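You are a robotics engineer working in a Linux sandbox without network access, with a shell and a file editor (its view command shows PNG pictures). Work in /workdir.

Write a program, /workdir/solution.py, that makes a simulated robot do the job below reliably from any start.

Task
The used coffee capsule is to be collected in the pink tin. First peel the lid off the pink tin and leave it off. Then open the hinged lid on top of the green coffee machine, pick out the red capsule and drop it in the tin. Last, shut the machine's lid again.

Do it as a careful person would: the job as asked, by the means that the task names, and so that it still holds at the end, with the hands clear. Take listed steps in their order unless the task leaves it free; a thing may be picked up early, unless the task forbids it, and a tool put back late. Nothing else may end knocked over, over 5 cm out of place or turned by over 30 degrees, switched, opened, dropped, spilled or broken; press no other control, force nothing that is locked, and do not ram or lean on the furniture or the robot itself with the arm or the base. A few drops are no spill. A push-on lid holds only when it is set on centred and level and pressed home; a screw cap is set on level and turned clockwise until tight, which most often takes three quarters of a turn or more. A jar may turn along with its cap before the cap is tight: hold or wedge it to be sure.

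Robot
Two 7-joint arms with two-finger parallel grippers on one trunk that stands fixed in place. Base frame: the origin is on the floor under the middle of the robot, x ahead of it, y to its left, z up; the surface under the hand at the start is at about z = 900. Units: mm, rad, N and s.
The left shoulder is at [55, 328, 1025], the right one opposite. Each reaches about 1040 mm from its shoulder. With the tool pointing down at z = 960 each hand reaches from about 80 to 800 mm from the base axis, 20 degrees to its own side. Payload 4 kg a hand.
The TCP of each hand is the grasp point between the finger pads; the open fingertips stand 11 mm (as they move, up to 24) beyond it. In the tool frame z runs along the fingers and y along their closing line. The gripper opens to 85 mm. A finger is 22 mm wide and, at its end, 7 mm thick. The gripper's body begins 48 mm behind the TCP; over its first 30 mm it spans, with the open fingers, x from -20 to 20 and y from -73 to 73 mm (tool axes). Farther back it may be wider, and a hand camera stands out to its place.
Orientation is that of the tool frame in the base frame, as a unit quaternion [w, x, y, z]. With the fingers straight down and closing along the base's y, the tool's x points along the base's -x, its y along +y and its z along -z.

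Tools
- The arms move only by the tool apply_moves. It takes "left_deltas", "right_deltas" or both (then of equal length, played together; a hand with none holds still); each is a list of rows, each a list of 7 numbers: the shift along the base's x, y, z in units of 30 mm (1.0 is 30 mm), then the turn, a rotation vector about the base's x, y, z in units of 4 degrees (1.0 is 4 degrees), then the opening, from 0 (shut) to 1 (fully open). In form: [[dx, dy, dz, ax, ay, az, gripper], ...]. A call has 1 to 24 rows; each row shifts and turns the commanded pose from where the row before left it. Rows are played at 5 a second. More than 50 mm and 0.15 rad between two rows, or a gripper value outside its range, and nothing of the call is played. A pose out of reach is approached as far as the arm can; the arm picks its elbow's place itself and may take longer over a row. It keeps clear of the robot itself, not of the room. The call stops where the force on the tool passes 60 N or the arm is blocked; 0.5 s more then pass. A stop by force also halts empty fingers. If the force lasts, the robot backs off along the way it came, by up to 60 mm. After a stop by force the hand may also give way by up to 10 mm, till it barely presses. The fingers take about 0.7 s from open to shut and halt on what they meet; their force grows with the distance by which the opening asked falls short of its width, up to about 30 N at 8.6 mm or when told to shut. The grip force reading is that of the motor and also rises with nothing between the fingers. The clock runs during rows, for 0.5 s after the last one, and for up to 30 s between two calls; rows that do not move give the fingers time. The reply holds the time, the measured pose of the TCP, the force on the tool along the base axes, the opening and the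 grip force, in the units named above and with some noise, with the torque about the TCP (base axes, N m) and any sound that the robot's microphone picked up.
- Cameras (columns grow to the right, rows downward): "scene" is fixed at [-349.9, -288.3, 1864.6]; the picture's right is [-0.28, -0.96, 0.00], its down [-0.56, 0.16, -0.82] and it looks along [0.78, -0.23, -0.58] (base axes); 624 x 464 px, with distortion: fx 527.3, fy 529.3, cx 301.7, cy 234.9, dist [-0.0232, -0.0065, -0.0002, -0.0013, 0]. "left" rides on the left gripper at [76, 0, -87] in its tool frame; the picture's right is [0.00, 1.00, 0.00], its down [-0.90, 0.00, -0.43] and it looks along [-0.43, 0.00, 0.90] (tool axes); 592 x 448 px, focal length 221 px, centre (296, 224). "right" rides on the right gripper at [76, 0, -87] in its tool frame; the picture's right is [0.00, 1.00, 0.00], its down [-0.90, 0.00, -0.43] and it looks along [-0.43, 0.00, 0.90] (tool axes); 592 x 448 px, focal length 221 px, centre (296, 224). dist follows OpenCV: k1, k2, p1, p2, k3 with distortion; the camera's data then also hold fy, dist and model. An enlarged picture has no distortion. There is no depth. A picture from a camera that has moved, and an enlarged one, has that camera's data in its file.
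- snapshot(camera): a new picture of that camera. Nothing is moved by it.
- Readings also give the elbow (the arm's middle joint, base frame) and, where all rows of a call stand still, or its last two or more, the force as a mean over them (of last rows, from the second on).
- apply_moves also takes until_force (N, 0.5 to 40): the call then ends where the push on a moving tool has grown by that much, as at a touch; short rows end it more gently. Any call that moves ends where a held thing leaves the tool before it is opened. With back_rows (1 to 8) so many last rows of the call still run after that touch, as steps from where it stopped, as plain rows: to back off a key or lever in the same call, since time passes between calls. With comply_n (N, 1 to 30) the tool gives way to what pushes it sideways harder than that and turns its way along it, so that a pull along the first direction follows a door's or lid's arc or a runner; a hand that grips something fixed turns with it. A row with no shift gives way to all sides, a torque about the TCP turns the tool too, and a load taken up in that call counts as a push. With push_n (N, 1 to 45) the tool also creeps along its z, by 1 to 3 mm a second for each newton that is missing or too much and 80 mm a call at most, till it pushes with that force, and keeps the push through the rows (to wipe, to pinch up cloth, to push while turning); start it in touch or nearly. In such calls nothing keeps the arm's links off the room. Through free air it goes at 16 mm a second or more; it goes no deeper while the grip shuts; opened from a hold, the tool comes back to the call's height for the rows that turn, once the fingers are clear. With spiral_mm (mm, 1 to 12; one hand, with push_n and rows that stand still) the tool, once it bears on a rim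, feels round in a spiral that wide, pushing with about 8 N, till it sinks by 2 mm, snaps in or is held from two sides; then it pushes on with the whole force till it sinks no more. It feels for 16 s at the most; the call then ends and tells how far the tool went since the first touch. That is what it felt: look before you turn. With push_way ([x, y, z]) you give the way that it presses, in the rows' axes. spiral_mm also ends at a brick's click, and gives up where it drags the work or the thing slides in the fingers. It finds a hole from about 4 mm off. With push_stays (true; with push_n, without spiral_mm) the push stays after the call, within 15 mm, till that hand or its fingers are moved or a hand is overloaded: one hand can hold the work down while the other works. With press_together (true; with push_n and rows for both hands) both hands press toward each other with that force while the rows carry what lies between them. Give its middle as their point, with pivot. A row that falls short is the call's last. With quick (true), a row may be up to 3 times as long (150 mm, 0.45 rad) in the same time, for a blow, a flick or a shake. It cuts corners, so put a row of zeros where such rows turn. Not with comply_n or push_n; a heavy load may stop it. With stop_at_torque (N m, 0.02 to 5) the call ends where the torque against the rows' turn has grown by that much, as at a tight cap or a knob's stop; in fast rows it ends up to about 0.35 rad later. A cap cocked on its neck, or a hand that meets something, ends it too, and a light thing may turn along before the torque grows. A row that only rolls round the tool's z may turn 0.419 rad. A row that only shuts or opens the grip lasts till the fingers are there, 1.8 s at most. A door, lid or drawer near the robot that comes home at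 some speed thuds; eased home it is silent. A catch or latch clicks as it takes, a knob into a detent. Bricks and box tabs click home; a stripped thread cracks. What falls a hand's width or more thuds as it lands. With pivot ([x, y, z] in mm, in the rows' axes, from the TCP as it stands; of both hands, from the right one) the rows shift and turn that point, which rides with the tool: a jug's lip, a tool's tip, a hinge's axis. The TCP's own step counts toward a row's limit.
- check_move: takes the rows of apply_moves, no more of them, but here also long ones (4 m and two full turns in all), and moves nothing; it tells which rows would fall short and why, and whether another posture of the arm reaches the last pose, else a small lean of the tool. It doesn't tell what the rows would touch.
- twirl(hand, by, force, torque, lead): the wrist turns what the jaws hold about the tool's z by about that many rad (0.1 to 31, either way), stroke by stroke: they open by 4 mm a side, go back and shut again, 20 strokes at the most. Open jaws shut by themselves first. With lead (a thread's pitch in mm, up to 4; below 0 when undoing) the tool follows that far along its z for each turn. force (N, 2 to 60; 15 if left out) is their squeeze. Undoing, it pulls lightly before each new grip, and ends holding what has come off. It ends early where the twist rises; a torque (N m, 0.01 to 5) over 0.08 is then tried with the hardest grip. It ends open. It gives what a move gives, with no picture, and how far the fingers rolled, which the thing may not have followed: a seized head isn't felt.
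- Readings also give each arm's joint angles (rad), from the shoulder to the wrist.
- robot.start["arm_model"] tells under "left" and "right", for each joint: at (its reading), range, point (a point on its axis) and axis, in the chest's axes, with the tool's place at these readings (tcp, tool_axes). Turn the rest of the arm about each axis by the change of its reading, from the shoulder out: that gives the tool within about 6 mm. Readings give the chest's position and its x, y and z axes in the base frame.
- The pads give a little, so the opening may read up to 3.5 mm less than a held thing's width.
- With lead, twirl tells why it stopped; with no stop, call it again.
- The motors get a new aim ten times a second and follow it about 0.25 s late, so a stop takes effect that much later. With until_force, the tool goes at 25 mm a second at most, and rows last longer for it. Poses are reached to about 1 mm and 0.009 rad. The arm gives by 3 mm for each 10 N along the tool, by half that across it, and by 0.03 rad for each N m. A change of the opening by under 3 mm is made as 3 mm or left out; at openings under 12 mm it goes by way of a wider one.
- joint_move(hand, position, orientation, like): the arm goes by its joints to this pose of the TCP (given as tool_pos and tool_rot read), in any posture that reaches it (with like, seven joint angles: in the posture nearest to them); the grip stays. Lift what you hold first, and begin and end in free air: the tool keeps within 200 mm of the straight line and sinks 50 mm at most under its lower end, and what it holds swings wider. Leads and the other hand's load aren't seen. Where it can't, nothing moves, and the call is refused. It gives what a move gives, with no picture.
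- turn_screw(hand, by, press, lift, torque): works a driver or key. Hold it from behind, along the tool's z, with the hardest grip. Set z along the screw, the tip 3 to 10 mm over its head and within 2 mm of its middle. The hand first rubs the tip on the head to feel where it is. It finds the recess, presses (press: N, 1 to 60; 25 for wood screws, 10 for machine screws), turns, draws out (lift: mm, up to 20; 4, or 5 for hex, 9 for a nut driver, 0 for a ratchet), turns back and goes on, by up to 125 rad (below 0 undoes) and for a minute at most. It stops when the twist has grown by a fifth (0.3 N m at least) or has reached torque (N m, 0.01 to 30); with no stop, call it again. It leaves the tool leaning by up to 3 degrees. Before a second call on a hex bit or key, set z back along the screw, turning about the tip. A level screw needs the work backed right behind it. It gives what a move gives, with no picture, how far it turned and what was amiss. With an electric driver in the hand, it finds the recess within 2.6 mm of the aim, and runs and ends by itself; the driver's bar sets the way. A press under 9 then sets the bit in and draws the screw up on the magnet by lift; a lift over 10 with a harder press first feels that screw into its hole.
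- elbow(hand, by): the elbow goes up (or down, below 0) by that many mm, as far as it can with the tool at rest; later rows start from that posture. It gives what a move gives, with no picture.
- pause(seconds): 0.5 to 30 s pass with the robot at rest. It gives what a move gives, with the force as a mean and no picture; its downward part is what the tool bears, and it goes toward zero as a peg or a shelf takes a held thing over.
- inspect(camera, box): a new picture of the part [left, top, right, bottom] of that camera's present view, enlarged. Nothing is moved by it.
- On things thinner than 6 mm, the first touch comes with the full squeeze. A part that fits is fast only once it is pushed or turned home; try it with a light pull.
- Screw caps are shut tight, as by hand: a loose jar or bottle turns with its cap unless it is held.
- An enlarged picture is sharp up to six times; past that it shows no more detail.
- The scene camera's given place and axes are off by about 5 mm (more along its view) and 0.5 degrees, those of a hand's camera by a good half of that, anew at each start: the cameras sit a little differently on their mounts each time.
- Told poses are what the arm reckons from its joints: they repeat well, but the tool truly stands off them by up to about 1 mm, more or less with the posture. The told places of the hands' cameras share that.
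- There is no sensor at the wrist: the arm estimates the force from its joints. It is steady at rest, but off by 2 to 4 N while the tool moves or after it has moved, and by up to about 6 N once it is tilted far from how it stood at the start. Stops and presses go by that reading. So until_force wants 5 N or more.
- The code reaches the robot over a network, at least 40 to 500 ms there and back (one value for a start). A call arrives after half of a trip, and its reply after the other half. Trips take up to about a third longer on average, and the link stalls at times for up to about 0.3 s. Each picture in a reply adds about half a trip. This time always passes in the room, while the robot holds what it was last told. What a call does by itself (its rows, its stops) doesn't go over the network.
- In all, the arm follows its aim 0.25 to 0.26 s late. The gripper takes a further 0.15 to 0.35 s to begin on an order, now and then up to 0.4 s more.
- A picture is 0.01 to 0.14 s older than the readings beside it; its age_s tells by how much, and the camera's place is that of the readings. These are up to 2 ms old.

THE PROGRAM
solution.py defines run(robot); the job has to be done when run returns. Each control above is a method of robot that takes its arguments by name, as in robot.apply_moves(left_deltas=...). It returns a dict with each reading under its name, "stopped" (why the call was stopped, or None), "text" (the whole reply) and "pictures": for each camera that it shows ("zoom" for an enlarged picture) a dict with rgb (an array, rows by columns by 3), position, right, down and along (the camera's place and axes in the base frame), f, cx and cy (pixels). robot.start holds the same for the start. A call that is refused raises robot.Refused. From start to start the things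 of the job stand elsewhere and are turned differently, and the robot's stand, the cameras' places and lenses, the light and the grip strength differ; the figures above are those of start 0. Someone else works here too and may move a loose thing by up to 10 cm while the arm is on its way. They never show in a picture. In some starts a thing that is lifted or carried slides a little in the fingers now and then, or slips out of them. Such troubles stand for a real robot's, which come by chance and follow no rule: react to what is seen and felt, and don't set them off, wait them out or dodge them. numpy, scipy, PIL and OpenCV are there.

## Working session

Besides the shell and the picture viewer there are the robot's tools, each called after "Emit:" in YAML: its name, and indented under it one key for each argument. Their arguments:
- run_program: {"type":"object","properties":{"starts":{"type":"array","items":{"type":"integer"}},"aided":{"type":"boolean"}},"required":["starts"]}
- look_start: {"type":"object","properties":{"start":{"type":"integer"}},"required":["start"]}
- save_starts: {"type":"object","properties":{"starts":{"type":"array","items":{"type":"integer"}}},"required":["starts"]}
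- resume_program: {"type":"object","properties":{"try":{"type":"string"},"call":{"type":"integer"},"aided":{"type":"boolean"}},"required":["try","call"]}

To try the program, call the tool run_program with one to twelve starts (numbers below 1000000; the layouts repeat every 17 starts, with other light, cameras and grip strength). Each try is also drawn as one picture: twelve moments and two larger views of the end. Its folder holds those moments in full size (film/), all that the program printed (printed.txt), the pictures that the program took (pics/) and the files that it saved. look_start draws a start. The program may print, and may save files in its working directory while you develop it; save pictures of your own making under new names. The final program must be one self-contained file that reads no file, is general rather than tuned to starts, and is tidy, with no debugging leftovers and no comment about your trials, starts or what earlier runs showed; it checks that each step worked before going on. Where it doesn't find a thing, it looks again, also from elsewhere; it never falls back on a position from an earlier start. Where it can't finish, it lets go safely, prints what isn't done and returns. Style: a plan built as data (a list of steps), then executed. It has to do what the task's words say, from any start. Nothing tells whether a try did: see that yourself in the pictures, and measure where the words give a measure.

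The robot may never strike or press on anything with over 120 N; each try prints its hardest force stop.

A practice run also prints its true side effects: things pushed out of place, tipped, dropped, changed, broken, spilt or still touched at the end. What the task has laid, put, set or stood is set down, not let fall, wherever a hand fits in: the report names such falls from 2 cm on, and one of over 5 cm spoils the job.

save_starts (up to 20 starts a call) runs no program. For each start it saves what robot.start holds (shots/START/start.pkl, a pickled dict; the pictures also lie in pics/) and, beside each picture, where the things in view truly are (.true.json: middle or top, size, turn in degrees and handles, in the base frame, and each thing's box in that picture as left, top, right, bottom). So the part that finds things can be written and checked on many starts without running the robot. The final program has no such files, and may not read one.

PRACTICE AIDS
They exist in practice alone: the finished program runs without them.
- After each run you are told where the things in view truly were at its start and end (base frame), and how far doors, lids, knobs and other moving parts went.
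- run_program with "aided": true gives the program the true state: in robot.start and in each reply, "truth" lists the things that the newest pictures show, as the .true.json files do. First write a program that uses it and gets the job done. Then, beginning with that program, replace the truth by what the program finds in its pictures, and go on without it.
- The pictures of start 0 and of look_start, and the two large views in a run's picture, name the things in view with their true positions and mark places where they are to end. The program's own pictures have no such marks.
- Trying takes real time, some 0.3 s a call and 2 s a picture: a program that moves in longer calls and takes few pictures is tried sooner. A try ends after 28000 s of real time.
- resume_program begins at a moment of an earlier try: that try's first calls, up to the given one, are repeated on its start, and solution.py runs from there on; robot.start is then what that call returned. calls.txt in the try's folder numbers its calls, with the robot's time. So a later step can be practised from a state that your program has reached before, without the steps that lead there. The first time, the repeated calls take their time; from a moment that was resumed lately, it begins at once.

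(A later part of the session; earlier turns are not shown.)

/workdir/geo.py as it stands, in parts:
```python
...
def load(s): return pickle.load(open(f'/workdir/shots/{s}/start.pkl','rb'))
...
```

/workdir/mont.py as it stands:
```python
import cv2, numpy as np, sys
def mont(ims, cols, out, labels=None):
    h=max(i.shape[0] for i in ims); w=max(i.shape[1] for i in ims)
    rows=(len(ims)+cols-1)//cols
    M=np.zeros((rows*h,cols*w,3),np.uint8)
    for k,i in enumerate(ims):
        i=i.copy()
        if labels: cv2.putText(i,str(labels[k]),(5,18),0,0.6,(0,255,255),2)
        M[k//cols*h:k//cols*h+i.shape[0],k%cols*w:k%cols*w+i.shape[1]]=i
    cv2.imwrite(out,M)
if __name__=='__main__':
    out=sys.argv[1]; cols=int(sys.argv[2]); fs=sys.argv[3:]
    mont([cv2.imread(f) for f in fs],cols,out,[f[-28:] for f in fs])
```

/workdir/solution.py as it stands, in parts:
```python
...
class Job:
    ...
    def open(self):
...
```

Emit:
run_program:
  starts: [21,6,7,8,9,10,11,12,13,14,15]
  aided: true

```text
start 21: the program ran to its end; ended at 195 s after 102 calls; force stops 0; side effects: none; picture: runs/016_start21/film.png
truly, at the start (base frame, mm): tea tin middle [-11.0, -721.0, 956.0], turned 9.0 degrees; capsule lid middle [208.0, -961.0, 1113.0], turned to -0.0 degrees (shut 0.0, open 95.0); waste knob middle [564.0, -240.0, 908.0], turned to -0.0 degrees (shut 0.0, open 70.0); tap spout middle [739.0, -480.0, 1148.0], turned to 0.0 degrees (shut -15.0, open 95.0); tap temperature collar middle [738.0, -512.0, 963.0], turned to -0.0 degrees (shut -30.0, open 45.0); sink plug middle [527.0, -366.0, 752.0], turned -135.0 degrees
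truly, at the end (base frame, mm): tea tin middle [-12.0, -721.0, 956.0], turned 7.0 degrees; capsule lid middle [208.0, -961.0, 1113.0], turned to -0.0 degrees (shut 0.0, open 95.0); cup stand middle [210.0, -906.0, 920.0], turned 178.0 degrees; lid middle [309.0, -740.0, 909.0], turned -6.0 degrees; kitchen roll middle [375.0, -993.0, 1040.0], turned -135.0 degrees; coffee machine middle [205.0, -1046.0, 1014.0], turned 178.0 degrees; large cup button middle [192.0, -1087.0, 1130.0], slid to -0.0 (shut 0.0, open 2.0); small cup button middle [216.0, -1088.0, 1130.0], slid to -0.0 (shut 0.0, open 2.0); charger cord middle [360.0, -1073.0, 1079.0]; kitchen roll holder middle [375.0, -993.0, 1064.0], turned -149.0 degrees; slatted wooden block middle [509.0, -909.0, 1031.0], turned -136.0 degrees; frother button middle [29.0, -1054.0, 954.0], slid to -0.0 (shut 0.0, open 2.0); small white pot middle [176.0, -971.0, 1445.0], turned -135.0 degrees; frother lid middle [14.0, -1102.0, 1080.0], turned 163.0 degrees; water tank middle [202.0, -1159.0, 1005.0], turned 178.0 degrees; sweetener box middle [217.0, -1008.0, 1451.0], turned 150.0 degrees
truly, parts that move: capsule lid turns from 0 (shut) to 95 (open) degrees: -0 at the start, -0 to 94.8 on the way, -0 at the end; waste knob turns from 0 (shut) to 70 (open) degrees: -0 at the start, -0 to -0 on the way, -0 at the end; tap spout turns from -15 (shut) to 95 (open) degrees: 0 at the start, 0 to 0 on the way, 0 at the end; tap temperature collar turns from -30 (shut) to 45 (open) degrees: -0 at the start, -0 to -0 on the way, -0 at the end; tap lever turns from 0 (shut) to 30 (open) degrees: 0 at the start, 0 to 0 on the way, 0 at the end; frother button slides from 0 (shut) to 2 (open) mm: -0 at the start, -0 to -0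 on the way, -0 at the end; large cup button slides from 0 (shut) to 2 (open) mm: -0 at the start, -0 to -0 on the way, -0 at the end; small cup button slides from 0 (shut) to 2 (open) mm: -0 at the start, -0 to -0 on the way, -0 at the end
station 246.10679774997897 [ 189. -621.    0.] [264. 279.]
spot [ 309. -741.    0.]

start 6: the program ran to its end; ended at 196 s after 102 calls; force stops 0; side effects: none; picture: runs/016_start6/film.png
truly, at the start (base frame, mm): tea tin middle [406.0, -542.0, 956.0], turned -124.0 degrees; capsule lid middle [777.0, -532.0, 1113.0], turned to -0.0 degrees (shut 0.0, open 95.0); lid middle [406.0, -542.0, 1007.0], turned -124.0 degrees; waste knob middle [518.0, 229.0, 908.0], turned to -0.0 degrees (shut 0.0, open 70.0); teacup middle [253.0, -624.0, 931.0], turned -154.0 degrees
truly, at the end (base frame, mm): tea tin middle [407.0, -542.0, 956.0], turned -124.0 degrees; capsule lid middle [777.0, -532.0, 1113.0], turned to -0.0 degrees (shut 0.0, open 95.0);  coffee capsule middle [411.0, -558.0, 917.0], turned -151.0 degrees; cup stand middle [739.0, -492.0, 920.0], turned -137.0 degrees; lid middle [565.0, -482.0, 909.0], turned -154.0 degrees; kitchen roll middle [917.0, -437.0, 1040.0], turned -90.0 degrees; coffee machine middle [835.0, -595.0, 1014.0], turned -137.0 degrees; large cup button middle [854.0, -633.0, 1130.0], slid to -0.0 (shut 0.0, open 2.0); small cup button middle [872.0, -616.0, 1130.0], slid to -0.0 (shut 0.0, open 2.0); waste knob middle [518.0, 229.0, 908.0], turned to -0.0 degrees (shut 0.0, open 70.0); charger cord middle [964.0, -504.0, 1079.0]; kitchen roll holder middle [917.0, -437.0, 1064.0], turned -104.0 degrees; slatted wooden block middle [953.0, -283.0, 1031.0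], turned -91.0 degrees; frother button middle [716.0, -725.0, 954.0], slid to -0.0 (shut 0.0, open 2.0); small white pot middle [761.0, -562.0, 1445.0], turned -90.0 degrees; frother lid middle [739.0, -770.0, 1080.0], turned -152.0 degrees
truly, parts that move: capsule lid turns from 0 (shut) to 95 (open) degrees: -0 at the start, -0 to 95 on the way, -0 at the end; waste knob turns from 0 (shut) to 70 (open) degrees: -0 at the start, -0 to -0 on the way, -0 at the end; frother button slides from 0 (shut) to 2 (open) mm: -0 at the start, -0 to -0 on the way, -0 at the end; large cup button slides from 0 (shut) to 2 (open) mm: -0 at the start, -0 to -0 on the way, -0 at the end; small cup button slides from 0 (shut) to 2 (open) mm: -0 at the start, -0 to -0 on the way, -0 at the end; tap spout turns from -15 (shut) to 95 (open) degrees: 0 at the start, 0 to 0 on the way, 0 at the end
station 45.0 [ 406. -542.    0.] [-64. -34.]
spot [ 566. -482.    0.]

start 7: the program ran to its end; ended at 163 s after 88 calls; force stops 0; side effects: none; picture: runs/016_start7/film.png
truly, at the start (base frame, mm): tea tin middle [409.0, -442.0, 956.0], turned 179.0 degrees; capsule lid middle [777.0, -532.0, 1113.0], turned to -0.0 degrees (shut 0.0, open 95.0); lid middle [409.0, -442.0, 1007.0], turned 179.0 degrees; waste knob middle [518.0, 229.0, 908.0], turned to -0.0 degrees (shut 0.0, open 70.0); teacup middle [253.0, -650.0, 931.0], turned -154.0 degrees
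truly, at the end (base frame, mm): tea tin middle [408.0, -442.0, 956.0], turned 179.0 degrees; capsule lid middle [777.0, -532.0, 1113.0], turned to -0.0 degrees (shut 0.0, open 95.0);  coffee capsule middle [411.0, -454.0, 917.0], turned 128.0 degrees; cup stand middle [739.0, -492.0, 920.0], turned -137.0 degrees; lid middle [570.0, -503.0, 909.0], turned 179.0 degrees; kitchen roll middle [917.0, -437.0, 1040.0], turned -90.0 degrees; coffee machine middle [835.0, -595.0, 1014.0], turned -137.0 degrees; small cup button middle [872.0, -616.0, 1130.0], slid to -0.0 (shut 0.0, open 2.0); large cup button middle [854.0, -633.0, 1130.0], slid to -0.0 (shut 0.0, open 2.0); charger cord middle [964.0, -504.0, 1079.0]; kitchen roll holder middle [917.0, -437.0, 1064.0], turned -104.0 degrees; slatted wooden block middle [953.0, -283.0, 1031.0], turned -91.0 degrees; frother button middle [716.0, -725.0, 954.0], slid to -0.0 (shut 0.0, open 2.0); small white pot middle [761.0, -562.0, 1445.0], turned -90.0 degrees; frother lid middle [739.0, -770.0, 1080.0], turned -152.0 degrees; water tank middle [912.0, -677.0, 1005.0], turned -137.0 degrees
truly, parts that move: capsule lid turns from 0 (shut) to 95 (open) degrees: -0 at the start, -0 to 94.8 on the way, -0 at the end; waste knob turns from 0 (shut) to 70 (open) degrees: -0 at the start, -0 to -0 on the way, -0 at the end; frother button slides from 0 (shut) to 2 (open) mm: -0 at the start, -0 to -0 on the way, -0 at the end; large cup button slides from 0 (shut) to 2 (open) mm: -0 at the start, -0 to -0 on the way, -0 at the end; small cup button slides from 0 (shut) to 2 (open) mm: -0 at the start, -0 to -0 on the way, -0 at the end
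station 0.0 [ 409. -442.    0.] [269. 269.]
spot [ 569. -502.    0.]

start 8: the program ran to its end; ended at 143 s after 88 calls; force stops 0; side effects: none; picture: runs/016_start8/film.png
truly, at the start (base frame, mm): tea tin middle [451.0, -428.0, 956.0], turned 168.0 degrees; capsule lid middle [777.0, -532.0, 1113.0], turned to -0.0 degrees (shut 0.0, open 95.0); lid middle [451.0, -428.0, 1007.0], turned 168.0 degrees; waste knob middle [518.0, 229.0, 908.0], turned to -0.0 degrees (shut 0.0, open 70.0); teacup middle [253.0, -606.0, 931.0], turned -154.0 degrees; espresso cup middle [329.0, -730.0, 928.0], turned -144.0 degrees
truly, at the end (base frame, mm): tea tin middle [451.0, -428.0, 956.0], turned 168.0 degrees; capsule lid middle [777.0, -532.0, 1113.0], turned to -0.0 degrees (shut 0.0, open 95.0); lid middle [610.0, -488.0, 909.0], turned 168.0 degrees; cup stand middle [739.0, -492.0, 920.0], turned -137.0 degrees; kitchen roll middle [917.0, -437.0, 1040.0], turned -90.0 degrees; coffee machine middle [835.0, -595.0, 1014.0], turned -137.0 degrees; small cup button middle [872.0, -616.0, 1130.0], slid to -0.0 (shut 0.0, open 2.0); large cup button middle [854.0, -633.0, 1130.0], slid to -0.0 (shut 0.0, open 2.0); charger cord middle [964.0, -504.0, 1079.0]; kitchen roll holder middle [917.0, -437.0, 1064.0], turned -104.0 degrees; slatted wooden block middle [953.0, -283.0, 1031.0], turned -91.0 degrees; frother button middle [716.0, -725.0, 954.0], slid to -0.0 (shut 0.0, open 2.0); small white pot middle [761.0, -562.0, 1445.0], turned -90.0 degrees; frother lid middle [739.0, -770.0, 1080.0], turned -152.0 degrees; sweetener box middle [816.0, -559.0, 1451.0], turned -165.0 degrees; milk frother middle [720.0, -780.0, 992.0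], turned -152.0 degrees
truly, parts that move: capsule lid turns from 0 (shut) to 95 (open) degrees: -0 at the start, -0 to 94.9 on the way, -0 at the end; waste knob turns from 0 (shut) to 70 (open) degrees: -0 at the start, -0 to -0 on the way, -0 at the end; frother button slides from 0 (shut) to 2 (open) mm: -0 at the start, -0 to -0 on the way, -0 at the end; tap spout turns from -15 (shut) to 95 (open) degrees: 0 at the start, 0 to 0 on the way, 0 at the end; large cup button slides from 0 (shut) to 2 (open) mm: -0 at the start, -0 to -0 on the way, -0 at the end; small cup button slides from 0 (shut) to 2 (open) mm: -0 at the start, -0 to -0 on the way, -0 at the end
station 0.0 [ 451. -428.    0.] [258. 258.]
spot [ 611. -488.    0.]

start 9: the program ran to its end; ended at 173 s after 88 calls; force stops 0; side effects: none; picture: runs/016_start9/film.png
truly, at the start (base frame, mm): tea tin middle [356.0, -520.0, 956.0], turned -159.0 degrees; capsule lid middle [777.0, -532.0, 1113.0], turned to -0.0 degrees (shut 0.0, open 95.0); lid middle [356.0, -520.0, 1007.0], turned -159.0 degrees; waste knob middle [518.0, 229.0, 908.0], turned to -0.0 degrees (shut 0.0, open 70.0); teacup middle [253.0, -663.0, 931.0], turned -154.0 degrees
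truly, at the end (base frame, mm): tea tin middle [356.0, -520.0, 956.0], turned -159.0 degrees; capsule lid middle [777.0, -532.0, 1113.0], turned to -0.0 degrees (shut 0.0, open 95.0); cup stand middle [739.0, -492.0, 920.0], turned -137.0 degrees; lid middle [516.0, -460.0, 909.0], turned -159.0 degrees; kitchen roll middle [917.0, -437.0, 1040.0], turned -90.0 degrees; coffee machine middle [835.0, -595.0, 1014.0], turned -137.0 degrees; large cup button middle [854.0, -633.0, 1130.0], slid to -0.0 (shut 0.0, open 2.0); small cup button middle [872.0, -616.0, 1130.0], slid to -0.0 (shut 0.0, open 2.0); waste knob middle [518.0, 229.0, 908.0], turned to -0.0 degrees (shut 0.0, open 70.0); charger cord middle [964.0, -504.0, 1079.0]; kitchen roll holder middle [917.0, -437.0, 1064.0], turned -104.0 degrees; slatted wooden block middle [953.0, -283.0, 1031.0], turned -91.0 degrees; frother button middle [716.0, -725.0, 954.0], slid to -0.0 (shut 0.0, open 2.0); small white pot middle [761.0, -562.0, 1445.0], turned -90.0 degrees; frother lid middle [739.0, -770.0, 1080.0], turned -152.0 degrees; water tank middle [912.0, -677.0, 1005.0], turned -137.0 degrees
truly, parts that move: capsule lid turns from 0 (shut) to 95 (open) degrees: -0 at the start, -0 to 95 on the way, -0 at the end; waste knob turns from 0 (shut) to 70 (open) degrees: -0 at the start, -0 to -0 on the way, -0 at the end; frother button slides from 0 (shut) to 2 (open) mm: -0 at the start, -0 to -0 on the way, -0 at the end; large cup button slides from 0 (shut) to 2 (open) mm: -0 at the start, -0 to -0 on the way, -0 at the end; small cup button slides from 0 (shut) to 2 (open) mm: -0 at the start, -0 to -0 on the way, -0 at the end; tap spout turns from -15 (shut) to 95 (open) degrees: 0 at the start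, 0 to 0 on the way, 0 at the end
station 0.0 [ 356. -520.    0.] [-69. -69.]
spot [ 516. -460.    0.]

start 10: the program ran to its end; ended at 193 s after 103 calls; force stops 0; side effects: none; picture: runs/016_start10/film.png
truly, at the start (base frame, mm): tea tin middle [396.0, -420.0, 956.0], turned 54.0 degrees; capsule lid middle [777.0, -532.0, 1113.0], turned to -0.0 degrees (shut 0.0, open 95.0); lid middle [396.0, -420.0, 1007.0], turned 54.0 degrees; waste knob middle [518.0, 229.0, 908.0], turned to -0.0 degrees (shut 0.0, open 70.0); teacup middle [253.0, -677.0, 931.0], turned -154.0 degrees
truly, at the end (base frame, mm): tea tin middle [397.0, -420.0, 956.0], turned 55.0 degrees; capsule lid middle [776.0, -532.0, 1113.0], turned to -0.0 degrees (shut 0.0, open 95.0);  coffee capsule middle [400.0, -420.0, 917.0], turned -119.0 degrees; cup stand middle [739.0, -492.0, 920.0], turned -137.0 degrees; kitchen roll middle [917.0, -437.0, 1040.0], turned -90.0 degrees; coffee machine middle [835.0, -595.0, 1014.0], turned -137.0 degrees; lid middle [516.0, -540.0, 909.0], turned 69.0 degrees; large cup button middle [854.0, -633.0, 1130.0], slid to -0.0 (shut 0.0, open 2.0); small cup button middle [872.0, -616.0, 1130.0], slid to -0.0 (shut 0.0, open 2.0); waste knob middle [518.0, 229.0, 908.0], turned to -0.0 degrees (shut 0.0, open 70.0); charger cord middle [964.0, -504.0, 1079.0]; kitchen roll holder middle [917.0, -437.0, 1064.0], turned -104.0 degrees; slatted wooden block middle [953.0, -283.0, 1031.0], turned -91.0 degrees; frother button middle [716.0, -725.0, 954.0], slid to -0.0 (shut 0.0, open 2.0); small white pot middle [761.0, -562.0, 1445.0], turned -90.0 degrees; frother lid middle [739.0, -770.0, 1080.0], turned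 -152.0 degrees
truly, parts that move: capsule lid turns from 0 (shut) to 95 (open) degrees: -0 at the start, -0 to 94.4 on the way, -0 at the end; waste knob turns from 0 (shut) to 70 (open) degrees: -0 at the start, -0 to -0 on the way, -0 at the end; large cup button slides from 0 (shut) to 2 (open) mm: -0 at the start, -0 to -0 on the way, -0 at the end; small cup button slides from 0 (shut) to 2 (open) mm: -0 at the start, -0 to -0 on the way, -0 at the end; tap spout turns from -15 (shut) to 95 (open) degrees: 0 at the start, 0 to 0 on the way, 0 at the end; frother button slides from 0 (shut) to 2 (open) mm: -0 at the start, -0 to -0 on the way, -0 at the end
station 22.5 [ 396. -420.    0.] [249. 234.]
spot [ 516. -540.    0.]

start 11: the program ran to its end; ended at 146 s after 87 calls; force stops 0; side effects: none; picture: runs/016_start11/film.png
truly, at the start (base frame, mm): tea tin middle [388.0, -465.0, 956.0], turned -173.0 degrees; capsule lid middle [777.0, -532.0, 1113.0], turned to -0.0 degrees (shut 0.0, open 95.0); lid middle [388.0, -465.0, 1007.0], turned -173.0 degrees; waste knob middle [518.0, 229.0, 908.0], turned to -0.0 degrees (shut 0.0, open 70.0); teacup middle [370.0, -707.0, 931.0], turned -154.0 degrees
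truly, at the end (base frame, mm): tea tin middle [363.0, -383.0, 956.0], turned -172.0 degrees; capsule lid middle [777.0, -532.0, 1113.0], turned to -0.0 degrees (shut 0.0, open 95.0); cup stand middle [739.0, -492.0, 920.0], turned -137.0 degrees; lid middle [549.0, -526.0, 909.0], turned -173.0 degrees; kitchen roll middle [917.0, -437.0, 1040.0], turned -90.0 degrees; coffee machine middle [835.0, -595.0, 1014.0], turned -137.0 degrees; small cup button middle [872.0, -616.0, 1130.0], slid to -0.0 (shut 0.0, open 2.0); large cup button middle [854.0, -633.0, 1130.0], slid to -0.0 (shut 0.0, open 2.0); charger cord middle [964.0, -504.0, 1079.0]; kitchen roll holder middle [917.0, -437.0, 1064.0], turned -104.0 degrees; slatted wooden block middle [953.0, -283.0, 1031.0], turned -91.0 degrees; frother button middle [716.0, -725.0, 954.0], slid to -0.0 (shut 0.0, open 2.0); small white pot middle [761.0, -562.0, 1445.0], turned -90.0 degrees; frother lid middle [739.0, -770.0, 1080.0], turned -152.0 degrees; water tank middle [912.0, -677.0, 1005.0], turned -137.0 degrees; sweetener box middle [816.0, -559.0, 1451.0], turned -165.0 degrees
truly, parts that move: capsule lid turns from 0 (shut) to 95 (open) degrees: -0 at the start, -0 to 94.1 on the way, -0 at the end; waste knob turns from 0 (shut) to 70 (open) degrees: -0 at the start, -0 to -0 on the way, -0 at the end; frother button slides from 0 (shut) to 2 (open) mm: -0 at the start, -0 to -0 on the way, -0 at the end; large cup button slides from 0 (shut) to 2 (open) mm: -0 at the start, -0 to -0 on the way, -0 at the end; small cup button slides from 0 (shut) to 2 (open) mm: -0 at the start, -0 to -0 on the way, -0 at the end
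station 0.0 [ 388. -465.    0.] [-83. -83.]
spot [ 548. -525.    0.]

start 12: the program ran to its end; ended at 162 s after 89 calls; force stops 0; side effects: none; picture: runs/016_start12/film.png
truly, at the start (base frame, mm): tea tin middle [412.0, -462.0, 956.0], turned -92.0 degrees; capsule lid middle [777.0, -532.0, 1113.0], turned to -0.0 degrees (shut 0.0, open 95.0); lid middle [412.0, -462.0, 1007.0], turned -92.0 degrees; waste knob middle [518.0, 229.0, 908.0], turned to -0.0 degrees (shut 0.0, open 70.0); teacup middle [253.0, -573.0, 931.0], turned -154.0 degrees; espresso cup middle [329.0, -697.0, 928.0], turned -144.0 degrees; saucer middle [106.0, -603.0, 910.0], turned -164.0 degrees
truly, at the end (base frame, mm): tea tin middle [411.0, -462.0, 956.0], turned -92.0 degrees; capsule lid middle [776.0, -532.0, 1113.0], turned to 0.1 degrees (shut 0.0, open 95.0); cup stand middle [739.0, -492.0, 920.0], turned -137.0 degrees; lid middle [571.0, -522.0, 909.0], turned -92.0 degrees; kitchen roll middle [917.0, -437.0, 1040.0], turned -90.0 degrees; coffee machine middle [835.0, -595.0, 1014.0], turned -137.0 degrees; large cup button middle [854.0, -633.0, 1130.0], slid to -0.0 (shut 0.0, open 2.0); small cup button middle [872.0, -616.0, 1130.0], slid to -0.0 (shut 0.0, open 2.0); waste knob middle [518.0, 229.0, 908.0], turned to -0.0 degrees (shut 0.0, open 70.0); charger cord middle [964.0, -504.0, 1079.0]; kitchen roll holder middle [917.0, -437.0, 1064.0], turned -104.0 degrees; slatted wooden block middle [953.0, -283.0, 1031.0], turned -91.0 degrees; frother button middle [716.0, -725.0, 954.0], slid to -0.0 (shut 0.0, open 2.0); small white pot middle [761.0, -562.0, 1445.0], turned -90.0 degrees; frother lid middle [739.0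, -770.0, 1080.0], turned -152.0 degrees; water tank middle [912.0, -677.0, 1005.0], turned -137.0 degrees
truly, parts that move: capsule lid turns from 0 (shut) to 95 (open) degrees: -0 at the start, -0 to 94.3 on the way, 0.1 at the end; waste knob turns from 0 (shut) to 70 (open) degrees: -0 at the start, -0 to -0 on the way, -0 at the end; frother button slides from 0 (shut) to 2 (open) mm: -0 at the start, -0 to -0 on the way, -0 at the end; tap spout turns from -15 (shut) to 95 (open) degrees: 0 at the start, 0 to 0 on the way, 0 at the end; large cup button slides from 0 (shut) to 2 (open) mm: -0 at the start, -0 to -0 on the way, -0 at the end; small cup button slides from 0 (shut) to 2 (open) mm: -0 at the start, -0 to -0 on the way, -0 at the end
station 0.0 [ 412. -462.    0.] [-92. -92.]
spot [ 572. -522.    0.]

start 13: the program ran to its end; ended at 190 s after 103 calls; force stops 0; side effects: none; picture: runs/016_start13/film.png
truly, at the start (base frame, mm): tea tin middle [123.0, -521.0, 956.0], turned -104.0 degrees; capsule lid middle [777.0, -532.0, 1113.0], turned to -0.0 degrees (shut 0.0, open 95.0); lid middle [123.0, -521.0, 1007.0], turned -104.0 degrees; saucer middle [57.0, -737.0, 910.0], turned -164.0 degrees; teacup middle [204.0, -707.0, 931.0], turned -154.0 degrees; waste knob middle [518.0, 229.0, 908.0], turned to -0.0 degrees (shut 0.0, open 70.0); mild roast coffee capsule middle [87.0, -883.0, 913.0], turned -90.0 degrees; espresso cup middle [189.0, -877.0, 928.0], turned 166.0 degrees; dark roast coffee capsule middle [28.0, -899.0, 913.0], turned -90.0 degrees; espresso cup middle [281.0, -831.0, 928.0], turned -144.0 degrees; decaf coffee capsule middle [-32.0, -916.0, 913.0], turned -90.0 degrees; mild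 roast coffee capsule middle [104.0, -942.0, 913.0], turned -90.0 degrees; dark roast coffee capsule middle [44.0, -959.0, 913.0], turned -90.0 degrees; ramekin middle [260.0, -767.0, 1456.0], turned -165.0 degrees; decaf coffee capsule middle [-16.0, -976.0, 913.0], turned -90.0 degrees
truly, at the end (base frame, mm): tea tin middle [124.0, -520.0, 956.0], turned -104.0 degrees; capsule lid middle [777.0, -532.0, 1113.0], turned to -0.0 degrees (shut 0.0, open 95.0); cup stand middle [739.0, -492.0, 920.0], turned -137.0 degrees; kitchen roll middle [917.0, -437.0, 1040.0], turned -90.0 degrees; coffee machine middle [835.0, -595.0, 1014.0], turned -137.0 degrees; large cup button middle [854.0, -633.0, 1130.0], slid to -0.0 (shut 0.0, open 2.0); small cup button middle [872.0, -616.0, 1130.0], slid to -0.0 (shut 0.0, open 2.0); charger cord middle [964.0, -504.0, 1079.0]; kitchen roll holder middle [917.0, -437.0, 1064.0], turned -104.0 degrees; slatted wooden block middle [953.0, -283.0, 1031.0], turned -91.0 degrees; frother button middle [716.0, -725.0, 954.0], slid to -0.0 (shut 0.0, open 2.0); small white pot middle [761.0, -562.0, 1445.0], turned -90.0 degrees; frother lid middle [739.0, -770.0, 1080.0], turned -152.0 degrees; lid middle [363.0, -460.0, 909.0], turned -119.0 degrees; water tank middle [912.0, -677.0, 1005.0], turned -137.0 degrees; sweetener box middle [816.0, -559.0, 1451.0], turned -165.0 degrees
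truly, parts that move: capsule lid turns from 0 (shut) to 95 (open) degrees: -0 at the start, -0 to 94.9 on the way, -0 at the end; waste knob turns from 0 (shut) to 70 (open) degrees: -0 at the start, -0 to -0 on the way, -0 at the end; tap spout turns from -15 (shut) to 95 (open) degrees: 0 at the start, 0 to 0 on the way, 0 at the end; small cup button slides from 0 (shut) to 2 (open) mm: -0 at the start, -0 to -0 on the way, -0 at the end; large cup button slides from 0 (shut) to 2 (open) mm: -0 at the start, -0 to -0 on the way, -0 at the end; frother button slides from 0 (shut) to 2 (open) mm: -0 at the start, -0 to -0 on the way, -0 at the end
station 22.5 [ 123. -521.    0.] [-119. -104.]
spot [ 363. -461.    0.]

start 14: the program ran to its end; ended at 201 s after 102 calls; force stops 0; side effects: none; picture: runs/016_start14/film.png
truly, at the start (base frame, mm): tea tin middle [413.0, -470.0, 956.0], turned 43.0 degrees; capsule lid middle [777.0, -532.0, 1113.0], turned to -0.0 degrees (shut 0.0, open 95.0); lid middle [413.0, -470.0, 1007.0], turned 43.0 degrees; waste knob middle [518.0, 229.0, 908.0], turned to -0.0 degrees (shut 0.0, open 70.0); teacup middle [362.0, -707.0, 931.0], turned -154.0 degrees
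truly, at the end (base frame, mm): tea tin middle [414.0, -470.0, 956.0], turned 43.0 degrees; capsule lid middle [776.0, -532.0, 1113.0], turned to 0.1 degrees (shut 0.0, open 95.0); lid middle [573.0, -409.0, 909.0], turned 28.0 degrees; cup stand middle [739.0, -492.0, 920.0], turned -137.0 degrees; kitchen roll middle [917.0, -437.0, 1040.0], turned -90.0 degrees; coffee machine middle [835.0, -595.0, 1014.0], turned -137.0 degrees; large cup button middle [854.0, -633.0, 1130.0], slid to -0.0 (shut 0.0, open 2.0); small cup button middle [872.0, -616.0, 1130.0], slid to -0.0 (shut 0.0, open 2.0); charger cord middle [964.0, -504.0, 1079.0]; kitchen roll holder middle [917.0, -437.0, 1064.0], turned -104.0 degrees; slatted wooden block middle [953.0, -283.0, 1031.0], turned -91.0 degrees; frother button middle [716.0, -725.0, 954.0], slid to -0.0 (shut 0.0, open 2.0); small white pot middle [761.0, -562.0, 1445.0], turned -90.0 degrees; frother lid middle [739.0, -770.0, 1080.0], turned -152.0 degrees; water tank middle [912.0, -677.0, 1005.0], turned -137.0 degrees; sweetener box middle [816.0, -559.0, 1451.0], turned -165.0 degrees
truly, parts that move: capsule lid turns from 0 (shut) to 95 (open) degrees: -0 at the start, -0 to 94.3 on the way, 0.1 at the end; waste knob turns from 0 (shut) to 70 (open) degrees: -0 at the start, -0 to -0 on the way, -0 at the end; frother button slides from 0 (shut) to 2 (open) mm: -0 at the start, -0 to -0 on the way, -0 at the end; tap spout turns from -15 (shut) to 95 (open) degrees: 0 at the start, 0 to 0 on the way, 0 at the end; large cup button slides from 0 (shut) to 2 (open) mm: -0 at the start, -0 to -0 on the way, -0 at the end; small cup button slides from 0 (shut) to 2 (open) mm: -0 at the start, -0 to -0 on the way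, -0 at the end
station 22.5 [ 413. -470.    0.] [298. 313.]
spot [ 573. -410.    0.]

start 15: the program ran to its end; ended at 175 s after 88 calls; force stops 0; side effects: none; picture: runs/016_start15/film.png
truly, at the start (base frame, mm): tea tin middle [418.0, -453.0, 956.0], turned -143.0 degrees; capsule lid middle [777.0, -532.0, 1113.0], turned to -0.0 degrees (shut 0.0, open 95.0); lid middle [418.0, -453.0, 1007.0], turned -143.0 degrees; waste knob middle [518.0, 229.0, 908.0], turned to -0.0 degrees (shut 0.0, open 70.0)
truly, at the end (base frame, mm): tea tin middle [419.0, -453.0, 956.0], turned -143.0 degrees; capsule lid middle [776.0, -532.0, 1113.0], turned to -0.0 degrees (shut 0.0, open 95.0); cup stand middle [739.0, -492.0, 920.0], turned -137.0 degrees; lid middle [537.0, -334.0, 909.0], turned -143.0 degrees; kitchen roll middle [917.0, -437.0, 1040.0], turned -90.0 degrees; coffee machine middle [835.0, -595.0, 1014.0], turned -137.0 degrees; large cup button middle [854.0, -633.0, 1130.0], slid to -0.0 (shut 0.0, open 2.0); small cup button middle [872.0, -616.0, 1130.0], slid to -0.0 (shut 0.0, open 2.0); waste knob middle [518.0, 229.0, 908.0], turned to -0.0 degrees (shut 0.0, open 70.0); charger cord middle [964.0, -504.0, 1079.0]; kitchen roll holder middle [917.0, -437.0, 1064.0], turned -104.0 degrees; slatted wooden block middle [953.0, -283.0, 1031.0], turned -91.0 degrees; frother button middle [716.0, -725.0, 954.0], slid to -0.0 (shut 0.0, open 2.0); small white pot middle [761.0, -562.0, 1445.0], turned -90.0 degrees; frother lid middle [739.0, -770.0, 1080.0], turned -152.0 degrees; water tank middle [912.0, -677.0, 1005.0], turned -137.0 degrees
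truly, parts that move: capsule lid turns from 0 (shut) to 95 (open) degrees: -0 at the start, -0 to 94.1 on the way, -0 at the end; waste knob turns from 0 (shut) to 70 (open) degrees: -0 at the start, -0 to -0 on the way, -0 at the end; frother button slides from 0 (shut) to 2 (open) mm: -0 at the start, -0 to -0 on the way, -0 at the end; tap spout turns from -15 (shut) to 95 (open) degrees: 0 at the start, 0 to 0 on the way, 0 at the end; large cup button slides from 0 (shut) to 2 (open) mm: -0 at the start, -0 to -0 on the way, -0 at the end; small cup button slides from 0 (shut) to 2 (open) mm: -0 at the start, -0 to -0 on the way, -0 at the end
station 0.0 [ 418. -453.    0.] [-53. -53.]
spot [ 538. -333.    0.]
```

```bash
cd /workdir; grep "look\|^[a-z]" runs/016_start11/log.txt | cut -c1-190; grep -h "look dropped" runs/016_start*/log.txt | cut -c15-190; grep -c "left the tool\|leaves\|slip" runs/01[56]*/log.txt | grep -v ":0"
```

```text
survey
  look survey [('tea tin', [388.0, -465.0, 956.0], 0), ('lid', [368.0, -748.0, 1532.0], 0), ('capsule lid', [777.0, -532.0, 1113.0], -0.0)]
  look sweep [('tea tin', [388.0, -465.0, 956.0], 0), ('lid', [368.0, -748.0, 1532.0], 0), ('capsule lid', [777.0, -532.0, 1113.0], -0.0)]
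  look sweep [('tea tin', [388.0, -465.0, 956.0], 0), ('lid', [388.0, -465.0, 1007.0], 0), ('capsule lid', [777.0, -532.0, 1113.0], -0.0)]
  look sweep [('tea tin', [388.0, -465.0, 956.0], 0), ('lid', [368.0, -748.0, 1532.0], 0), ('capsule lid', [777.0, -532.0, 1113.0], -0.0)]
  look sweep [('tea tin', [388.0, -465.0, 956.0], 0), ('lid', [368.0, -748.0, 1532.0], 0), ('capsule lid', [777.0, -532.0, 1113.0], -0.0)]
  look sweep [('tea tin', [388.0, -465.0, 956.0], 0), ('lid', [388.0, -465.0, 1007.0], 0), ('capsule lid', [777.0, -532.0, 1113.0], -0.0)]
  look sweep [('tea tin', [388.0, -465.0, 956.0], 0), ('lid', [388.0, -465.0, 1007.0], 0), ('capsule lid', [777.0, -532.0, 1113.0], -0.0)]
peel
station 0.0 [ 388. -465.    0.] [-83. -83.]
  look tin_mid [('tea tin', [388.0, -465.0, 956.0], 0), ('lid', [388.0, -465.0, 1007.0], 0), ('capsule lid', [777.0, -532.0, 1113.0], -0.0)]
  look tin_close [('tea tin', [388.0, -465.0, 956.0], 0), ('lid', [388.0, -465.0, 1007.0], 0), ('capsule lid', [777.0, -532.0, 1113.0], -0.0)]
  look left [('tea tin', [388.0, -465.0, 956.0], 0), ('lid', [388.0, -465.0, 1007.0], 0), ('capsule lid', [777.0, -532.0, 1113.0], -0.0)]
peel [0.2 0.  3.5]
  look peeled [('tea tin', [388.0, -465.0, 956.0], 0), ('lid', [389.0, -465.0, 1038.0], 0), ('capsule lid', [777.0, -532.0, 1113.0], -0.0)]
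spot [ 548. -525.    0.]
  look lid_down [('tea tin', [388.0, -465.0, 956.0], 0), ('lid', [549.0, -526.0, 909.0], 0), ('capsule lid', [777.0, -532.0, 1113.0], -0.0)]
  look after_peel [('tea tin', [363.0, -383.0, 956.0], 0), ('lid', [549.0, -526.0, 909.0], 0), ('capsule lid', [777.0, -532.0, 1113.0], -0.0)]
open
  look machine_high [('tea tin', [363.0, -383.0, 956.0], 0), ('lid', [549.0, -526.0, 909.0], 0), ('capsule lid', [777.0, -532.0, 1113.0], -0.0)]
  look machine_low [('tea tin', [363.0, -383.0, 956.0], 0), ('lid', [549.0, -526.0, 909.0], 0), ('capsule lid', [777.0, -532.0, 1113.0], -0.0)]
  look opened [('tea tin', [363.0, -383.0, 956.0], 0), ('lid', [549.0, -526.0, 909.0], 0), (' coffee capsule', [787.0, -543.0, 1085.0], 0), ('capsule lid', [813.0, -570.0, 1194.0], 94.1)]
capsule
  look capsule [('tea tin', [363.0, -383.0, 956.0], 0), ('lid', [549.0, -526.0, 909.0], 0), (' coffee capsule', [787.0, -543.0, 1085.0], 0), ('capsule lid', [813.0, -570.0, 1194.0], 94.1)]
ring 1099.6
  look held [('tea tin', [363.0, -383.0, 956.0], 0), ('lid', [549.0, -526.0, 909.0], 0), (' coffee capsule', [696.0, -448.0, 1103.0], 0), ('capsule lid', [813.0, -570.0, 1194.0], 94.1)]
  look open_mid [('tea tin', [363.0, -383.0, 956.0], 0), ('lid', [549.0, -526.0, 909.0], 0), (' coffee capsule', [299.0, -370.0, 1061.0], 64), ('capsule lid', [813.0, -570.0, 1194.0], 94.1)]
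  look open_close [('tea tin', [363.0, -383.0, 956.0], 0), ('lid', [549.0, -526.0, 909.0], 0), (' coffee capsule', [355.0, -380.0, 1034.0], 84), ('capsule lid', [813.0, -570.0, 1194.0], 94.1
  look dropped [('tea tin', [363.0, -383.0, 956.0], 0), ('lid', [549.0, -526.0, 909.0], 0), (' coffee capsule', [368.0, -372.0, 917.0], 0), ('capsule lid', [813.0, -570.0, 1194.0], 94.1)]
shut
  look to_shut [('tea tin', [363.0, -383.0, 956.0], 0), ('lid', [549.0, -526.0, 909.0], 0), (' coffee capsule', [368.0, -372.0, 917.0], 0), ('capsule lid', [813.0, -570.0, 1194.0], 94.1)]
  look shut [('tea tin', [363.0, -383.0, 956.0], 0), ('lid', [549.0, -526.0, 909.0], 0), (' coffee capsule', [368.0, -372.0, 917.0], 0), ('capsule lid', [777.0, -532.0, 1113.0], -0.0)]
 [('tea tin', [397.0, -420.0, 956.0], 0), ('lid', [516.0, -540.0, 909.0], 0), (' coffee capsule', [400.0, -420.0, 917.0], 104), ('capsule lid', [813.0, -571.0, 1194.0], 94.3)]
 [('tea tin', [363.0, -383.0, 956.0], 0), ('lid', [549.0, -526.0, 909.0], 0), (' coffee capsule', [368.0, -372.0, 917.0], 0), ('capsule lid', [813.0, -570.0, 1194.0], 94.1)]
 [('tea tin', [411.0, -462.0, 956.0], 0), ('lid', [571.0, -522.0, 909.0], 0), (' coffee capsule', [431.0, -465.0, 919.0], 167), ('capsule lid', [813.0, -571.0, 1194.0], 94.2)]
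 [('tea tin', [124.0, -520.0, 956.0], 0), ('lid', [363.0, -460.0, 909.0], 0), (' coffee capsule', [121.0, -535.0, 917.0], 104), ('capsule lid', [813.0, -571.0, 1194.0], 94.9)]
 [('tea tin', [414.0, -470.0, 956.0], 0), ('lid', [573.0, -409.0, 909.0], 0), (' coffee capsule', [410.0, -478.0, 917.0], 104), ('capsule lid', [813.0, -571.0, 1194.0], 94.3)]
 [('tea tin', [419.0, -453.0, 956.0], 0), ('lid', [537.0, -334.0, 909.0], 0), (' coffee capsule', [420.0, -464.0, 917.0], 0), ('capsule lid', [812.0, -570.0, 1194.0], 94.0)]
 [('tea tin', [-12.0, -721.0, 956.0], 0), ('lid', [309.0, -740.0, 909.0], 0), (' coffee capsule', [-16.0, -722.0, 917.0], 104), ('capsule lid', [207.0, -1014.0, 1194.0], 94.8)]
 [('tea tin', [407.0, -542.0, 956.0], 0), ('lid', [565.0, -482.0, 909.0], 0), (' coffee capsule', [411.0, -558.0, 917.0], 104), ('capsule lid', [813.0, -571.0, 1194.0], 95.0)]
 [('tea tin', [408.0, -442.0, 956.0], 0), ('lid', [570.0, -503.0, 909.0], 0), (' coffee capsule', [411.0, -454.0, 917.0], 180), ('capsule lid', [813.0, -571.0, 1194.0], 94.5)]
 [('tea tin', [451.0, -428.0, 956.0], 0), ('lid', [610.0, -488.0, 909.0], 0), (' coffee capsule', [442.0, -433.0, 917.0], 0), ('capsule lid', [813.0, -571.0, 1194.0], 94.7)]
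 [('tea tin', [356.0, -520.0, 956.0], 0), ('lid', [516.0, -460.0, 909.0], 0), (' coffee capsule', [355.0, -522.0, 917.0], 0), ('capsule lid', [813.0, -571.0, 1194.0], 94.8)]
```

```bash
cd /workdir; sed -n '/look lid_down/,/look after_peel/p' runs/016_start11/log.txt | cut -c1-150; cat > dv.py <<'E'
import pickle,glob,numpy as np,cv2,re
from mont import mont
def runs(pat='01[4-9]'):
    for f in sorted(glob.glob(f'/workdir/runs/{pat}_start*/data.pkl')):
        yield f.split('/')[-2],pickle.load(open(f,'rb'))
def views(tag,pat='01[4-9]'):
    for n,D in runs(pat):
        for d in D:
            if d['tag'] in (tag if isinstance(tag,(list,tuple)) else [tag]): yield n,d,D
def sheet(tag,out,cols=4,scale=.75,pat='01[4-9]',crop=None):
    ims=[];lb=[]
    for n,d,_ in views(tag,pat):
        im=d['pic']['rgb'][:,:,::-1]
        if crop: im=im[crop[1]:crop[3],crop[0]:crop[2]]
        ims.append(cv2.resize(im,None,fx=scale,fy=scale,interpolation=cv2.INTER_AREA if scale<1 else cv2.INTER_CUBIC)); lb.append(n[4:])
    mont(ims,cols,out,lb)
E
python3 -c "
from dv import *
sheet('tin_close','v/a.png',6,1.3,crop=(180,130,410,340))
sheet('sweep','v/b.png',6,.5,pat='016')
im=cv2.imread('v/b.png'); cv2.imwrite('v/b.png',im[:224*6])"
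```

```text
  look lid_down [('tea tin', [388.0, -465.0, 956.0], 0), ('lid', [549.0, -526.0, 909.0], 0), ('capsule lid', [777.0, -532.0, 1113.0], -0.0)]
  l 61.1 [ 386.1 -449.3  946.1] F [-2.5  0.8 -0.3] T [-0.03, -0.28, 0.33] w 85.1 q [ 0.8  1.  -0.5  1.4  0.7 -0.3 -0.2] el [ 310.1   80.8 1253.8]  
  l 63.2 [ 378.2 -385.3  972.5] F [-2.   1.5  0.9] T [0.21, -0.37, 0.28] w 85.1 q [ 0.7  0.9 -0.5  1.6  0.7 -0.4 -0.1] el [ 302.   126.1 1302. ]  
  l 64.3 [ 373.8 -348.1 1017.2] F [-2.9  0.5  0.2] T [0.23, -0.33, 0.18] w 85.1 q [ 0.6  0.7 -0.5  1.7  0.7 -0.3 -0.2] el [ 294.   172.  1337.2]  
  l 69.9 [ 379.4  271.3 1180.5] F [ 0.4  0.8 -0.6] T [-0.14, -0.09, -0.06] w 85.1 q [ 0.1 -0.2 -0.1  1.7 -0.   1.3  0. ] el [ -32.9  340.1 1435.1]  
  r 73.0 [ 340.4 -445.6 1075.1] F [ 0.5 -1.2  1. ] T [0.21, -0.01, 0.02] w 85.1 q [-2.1  0.5 -2.3  2.   0.6  1.2 -0.7] el [ -61.9 -485.9 1396.2]  
  look after_peel [('tea tin', [363.0, -383.0, 956.0], 0), ('lid', [549.0, -526.0, 909.0], 0), ('capsule lid', [777.0, -532.0, 1113.0], -0.0)]
```

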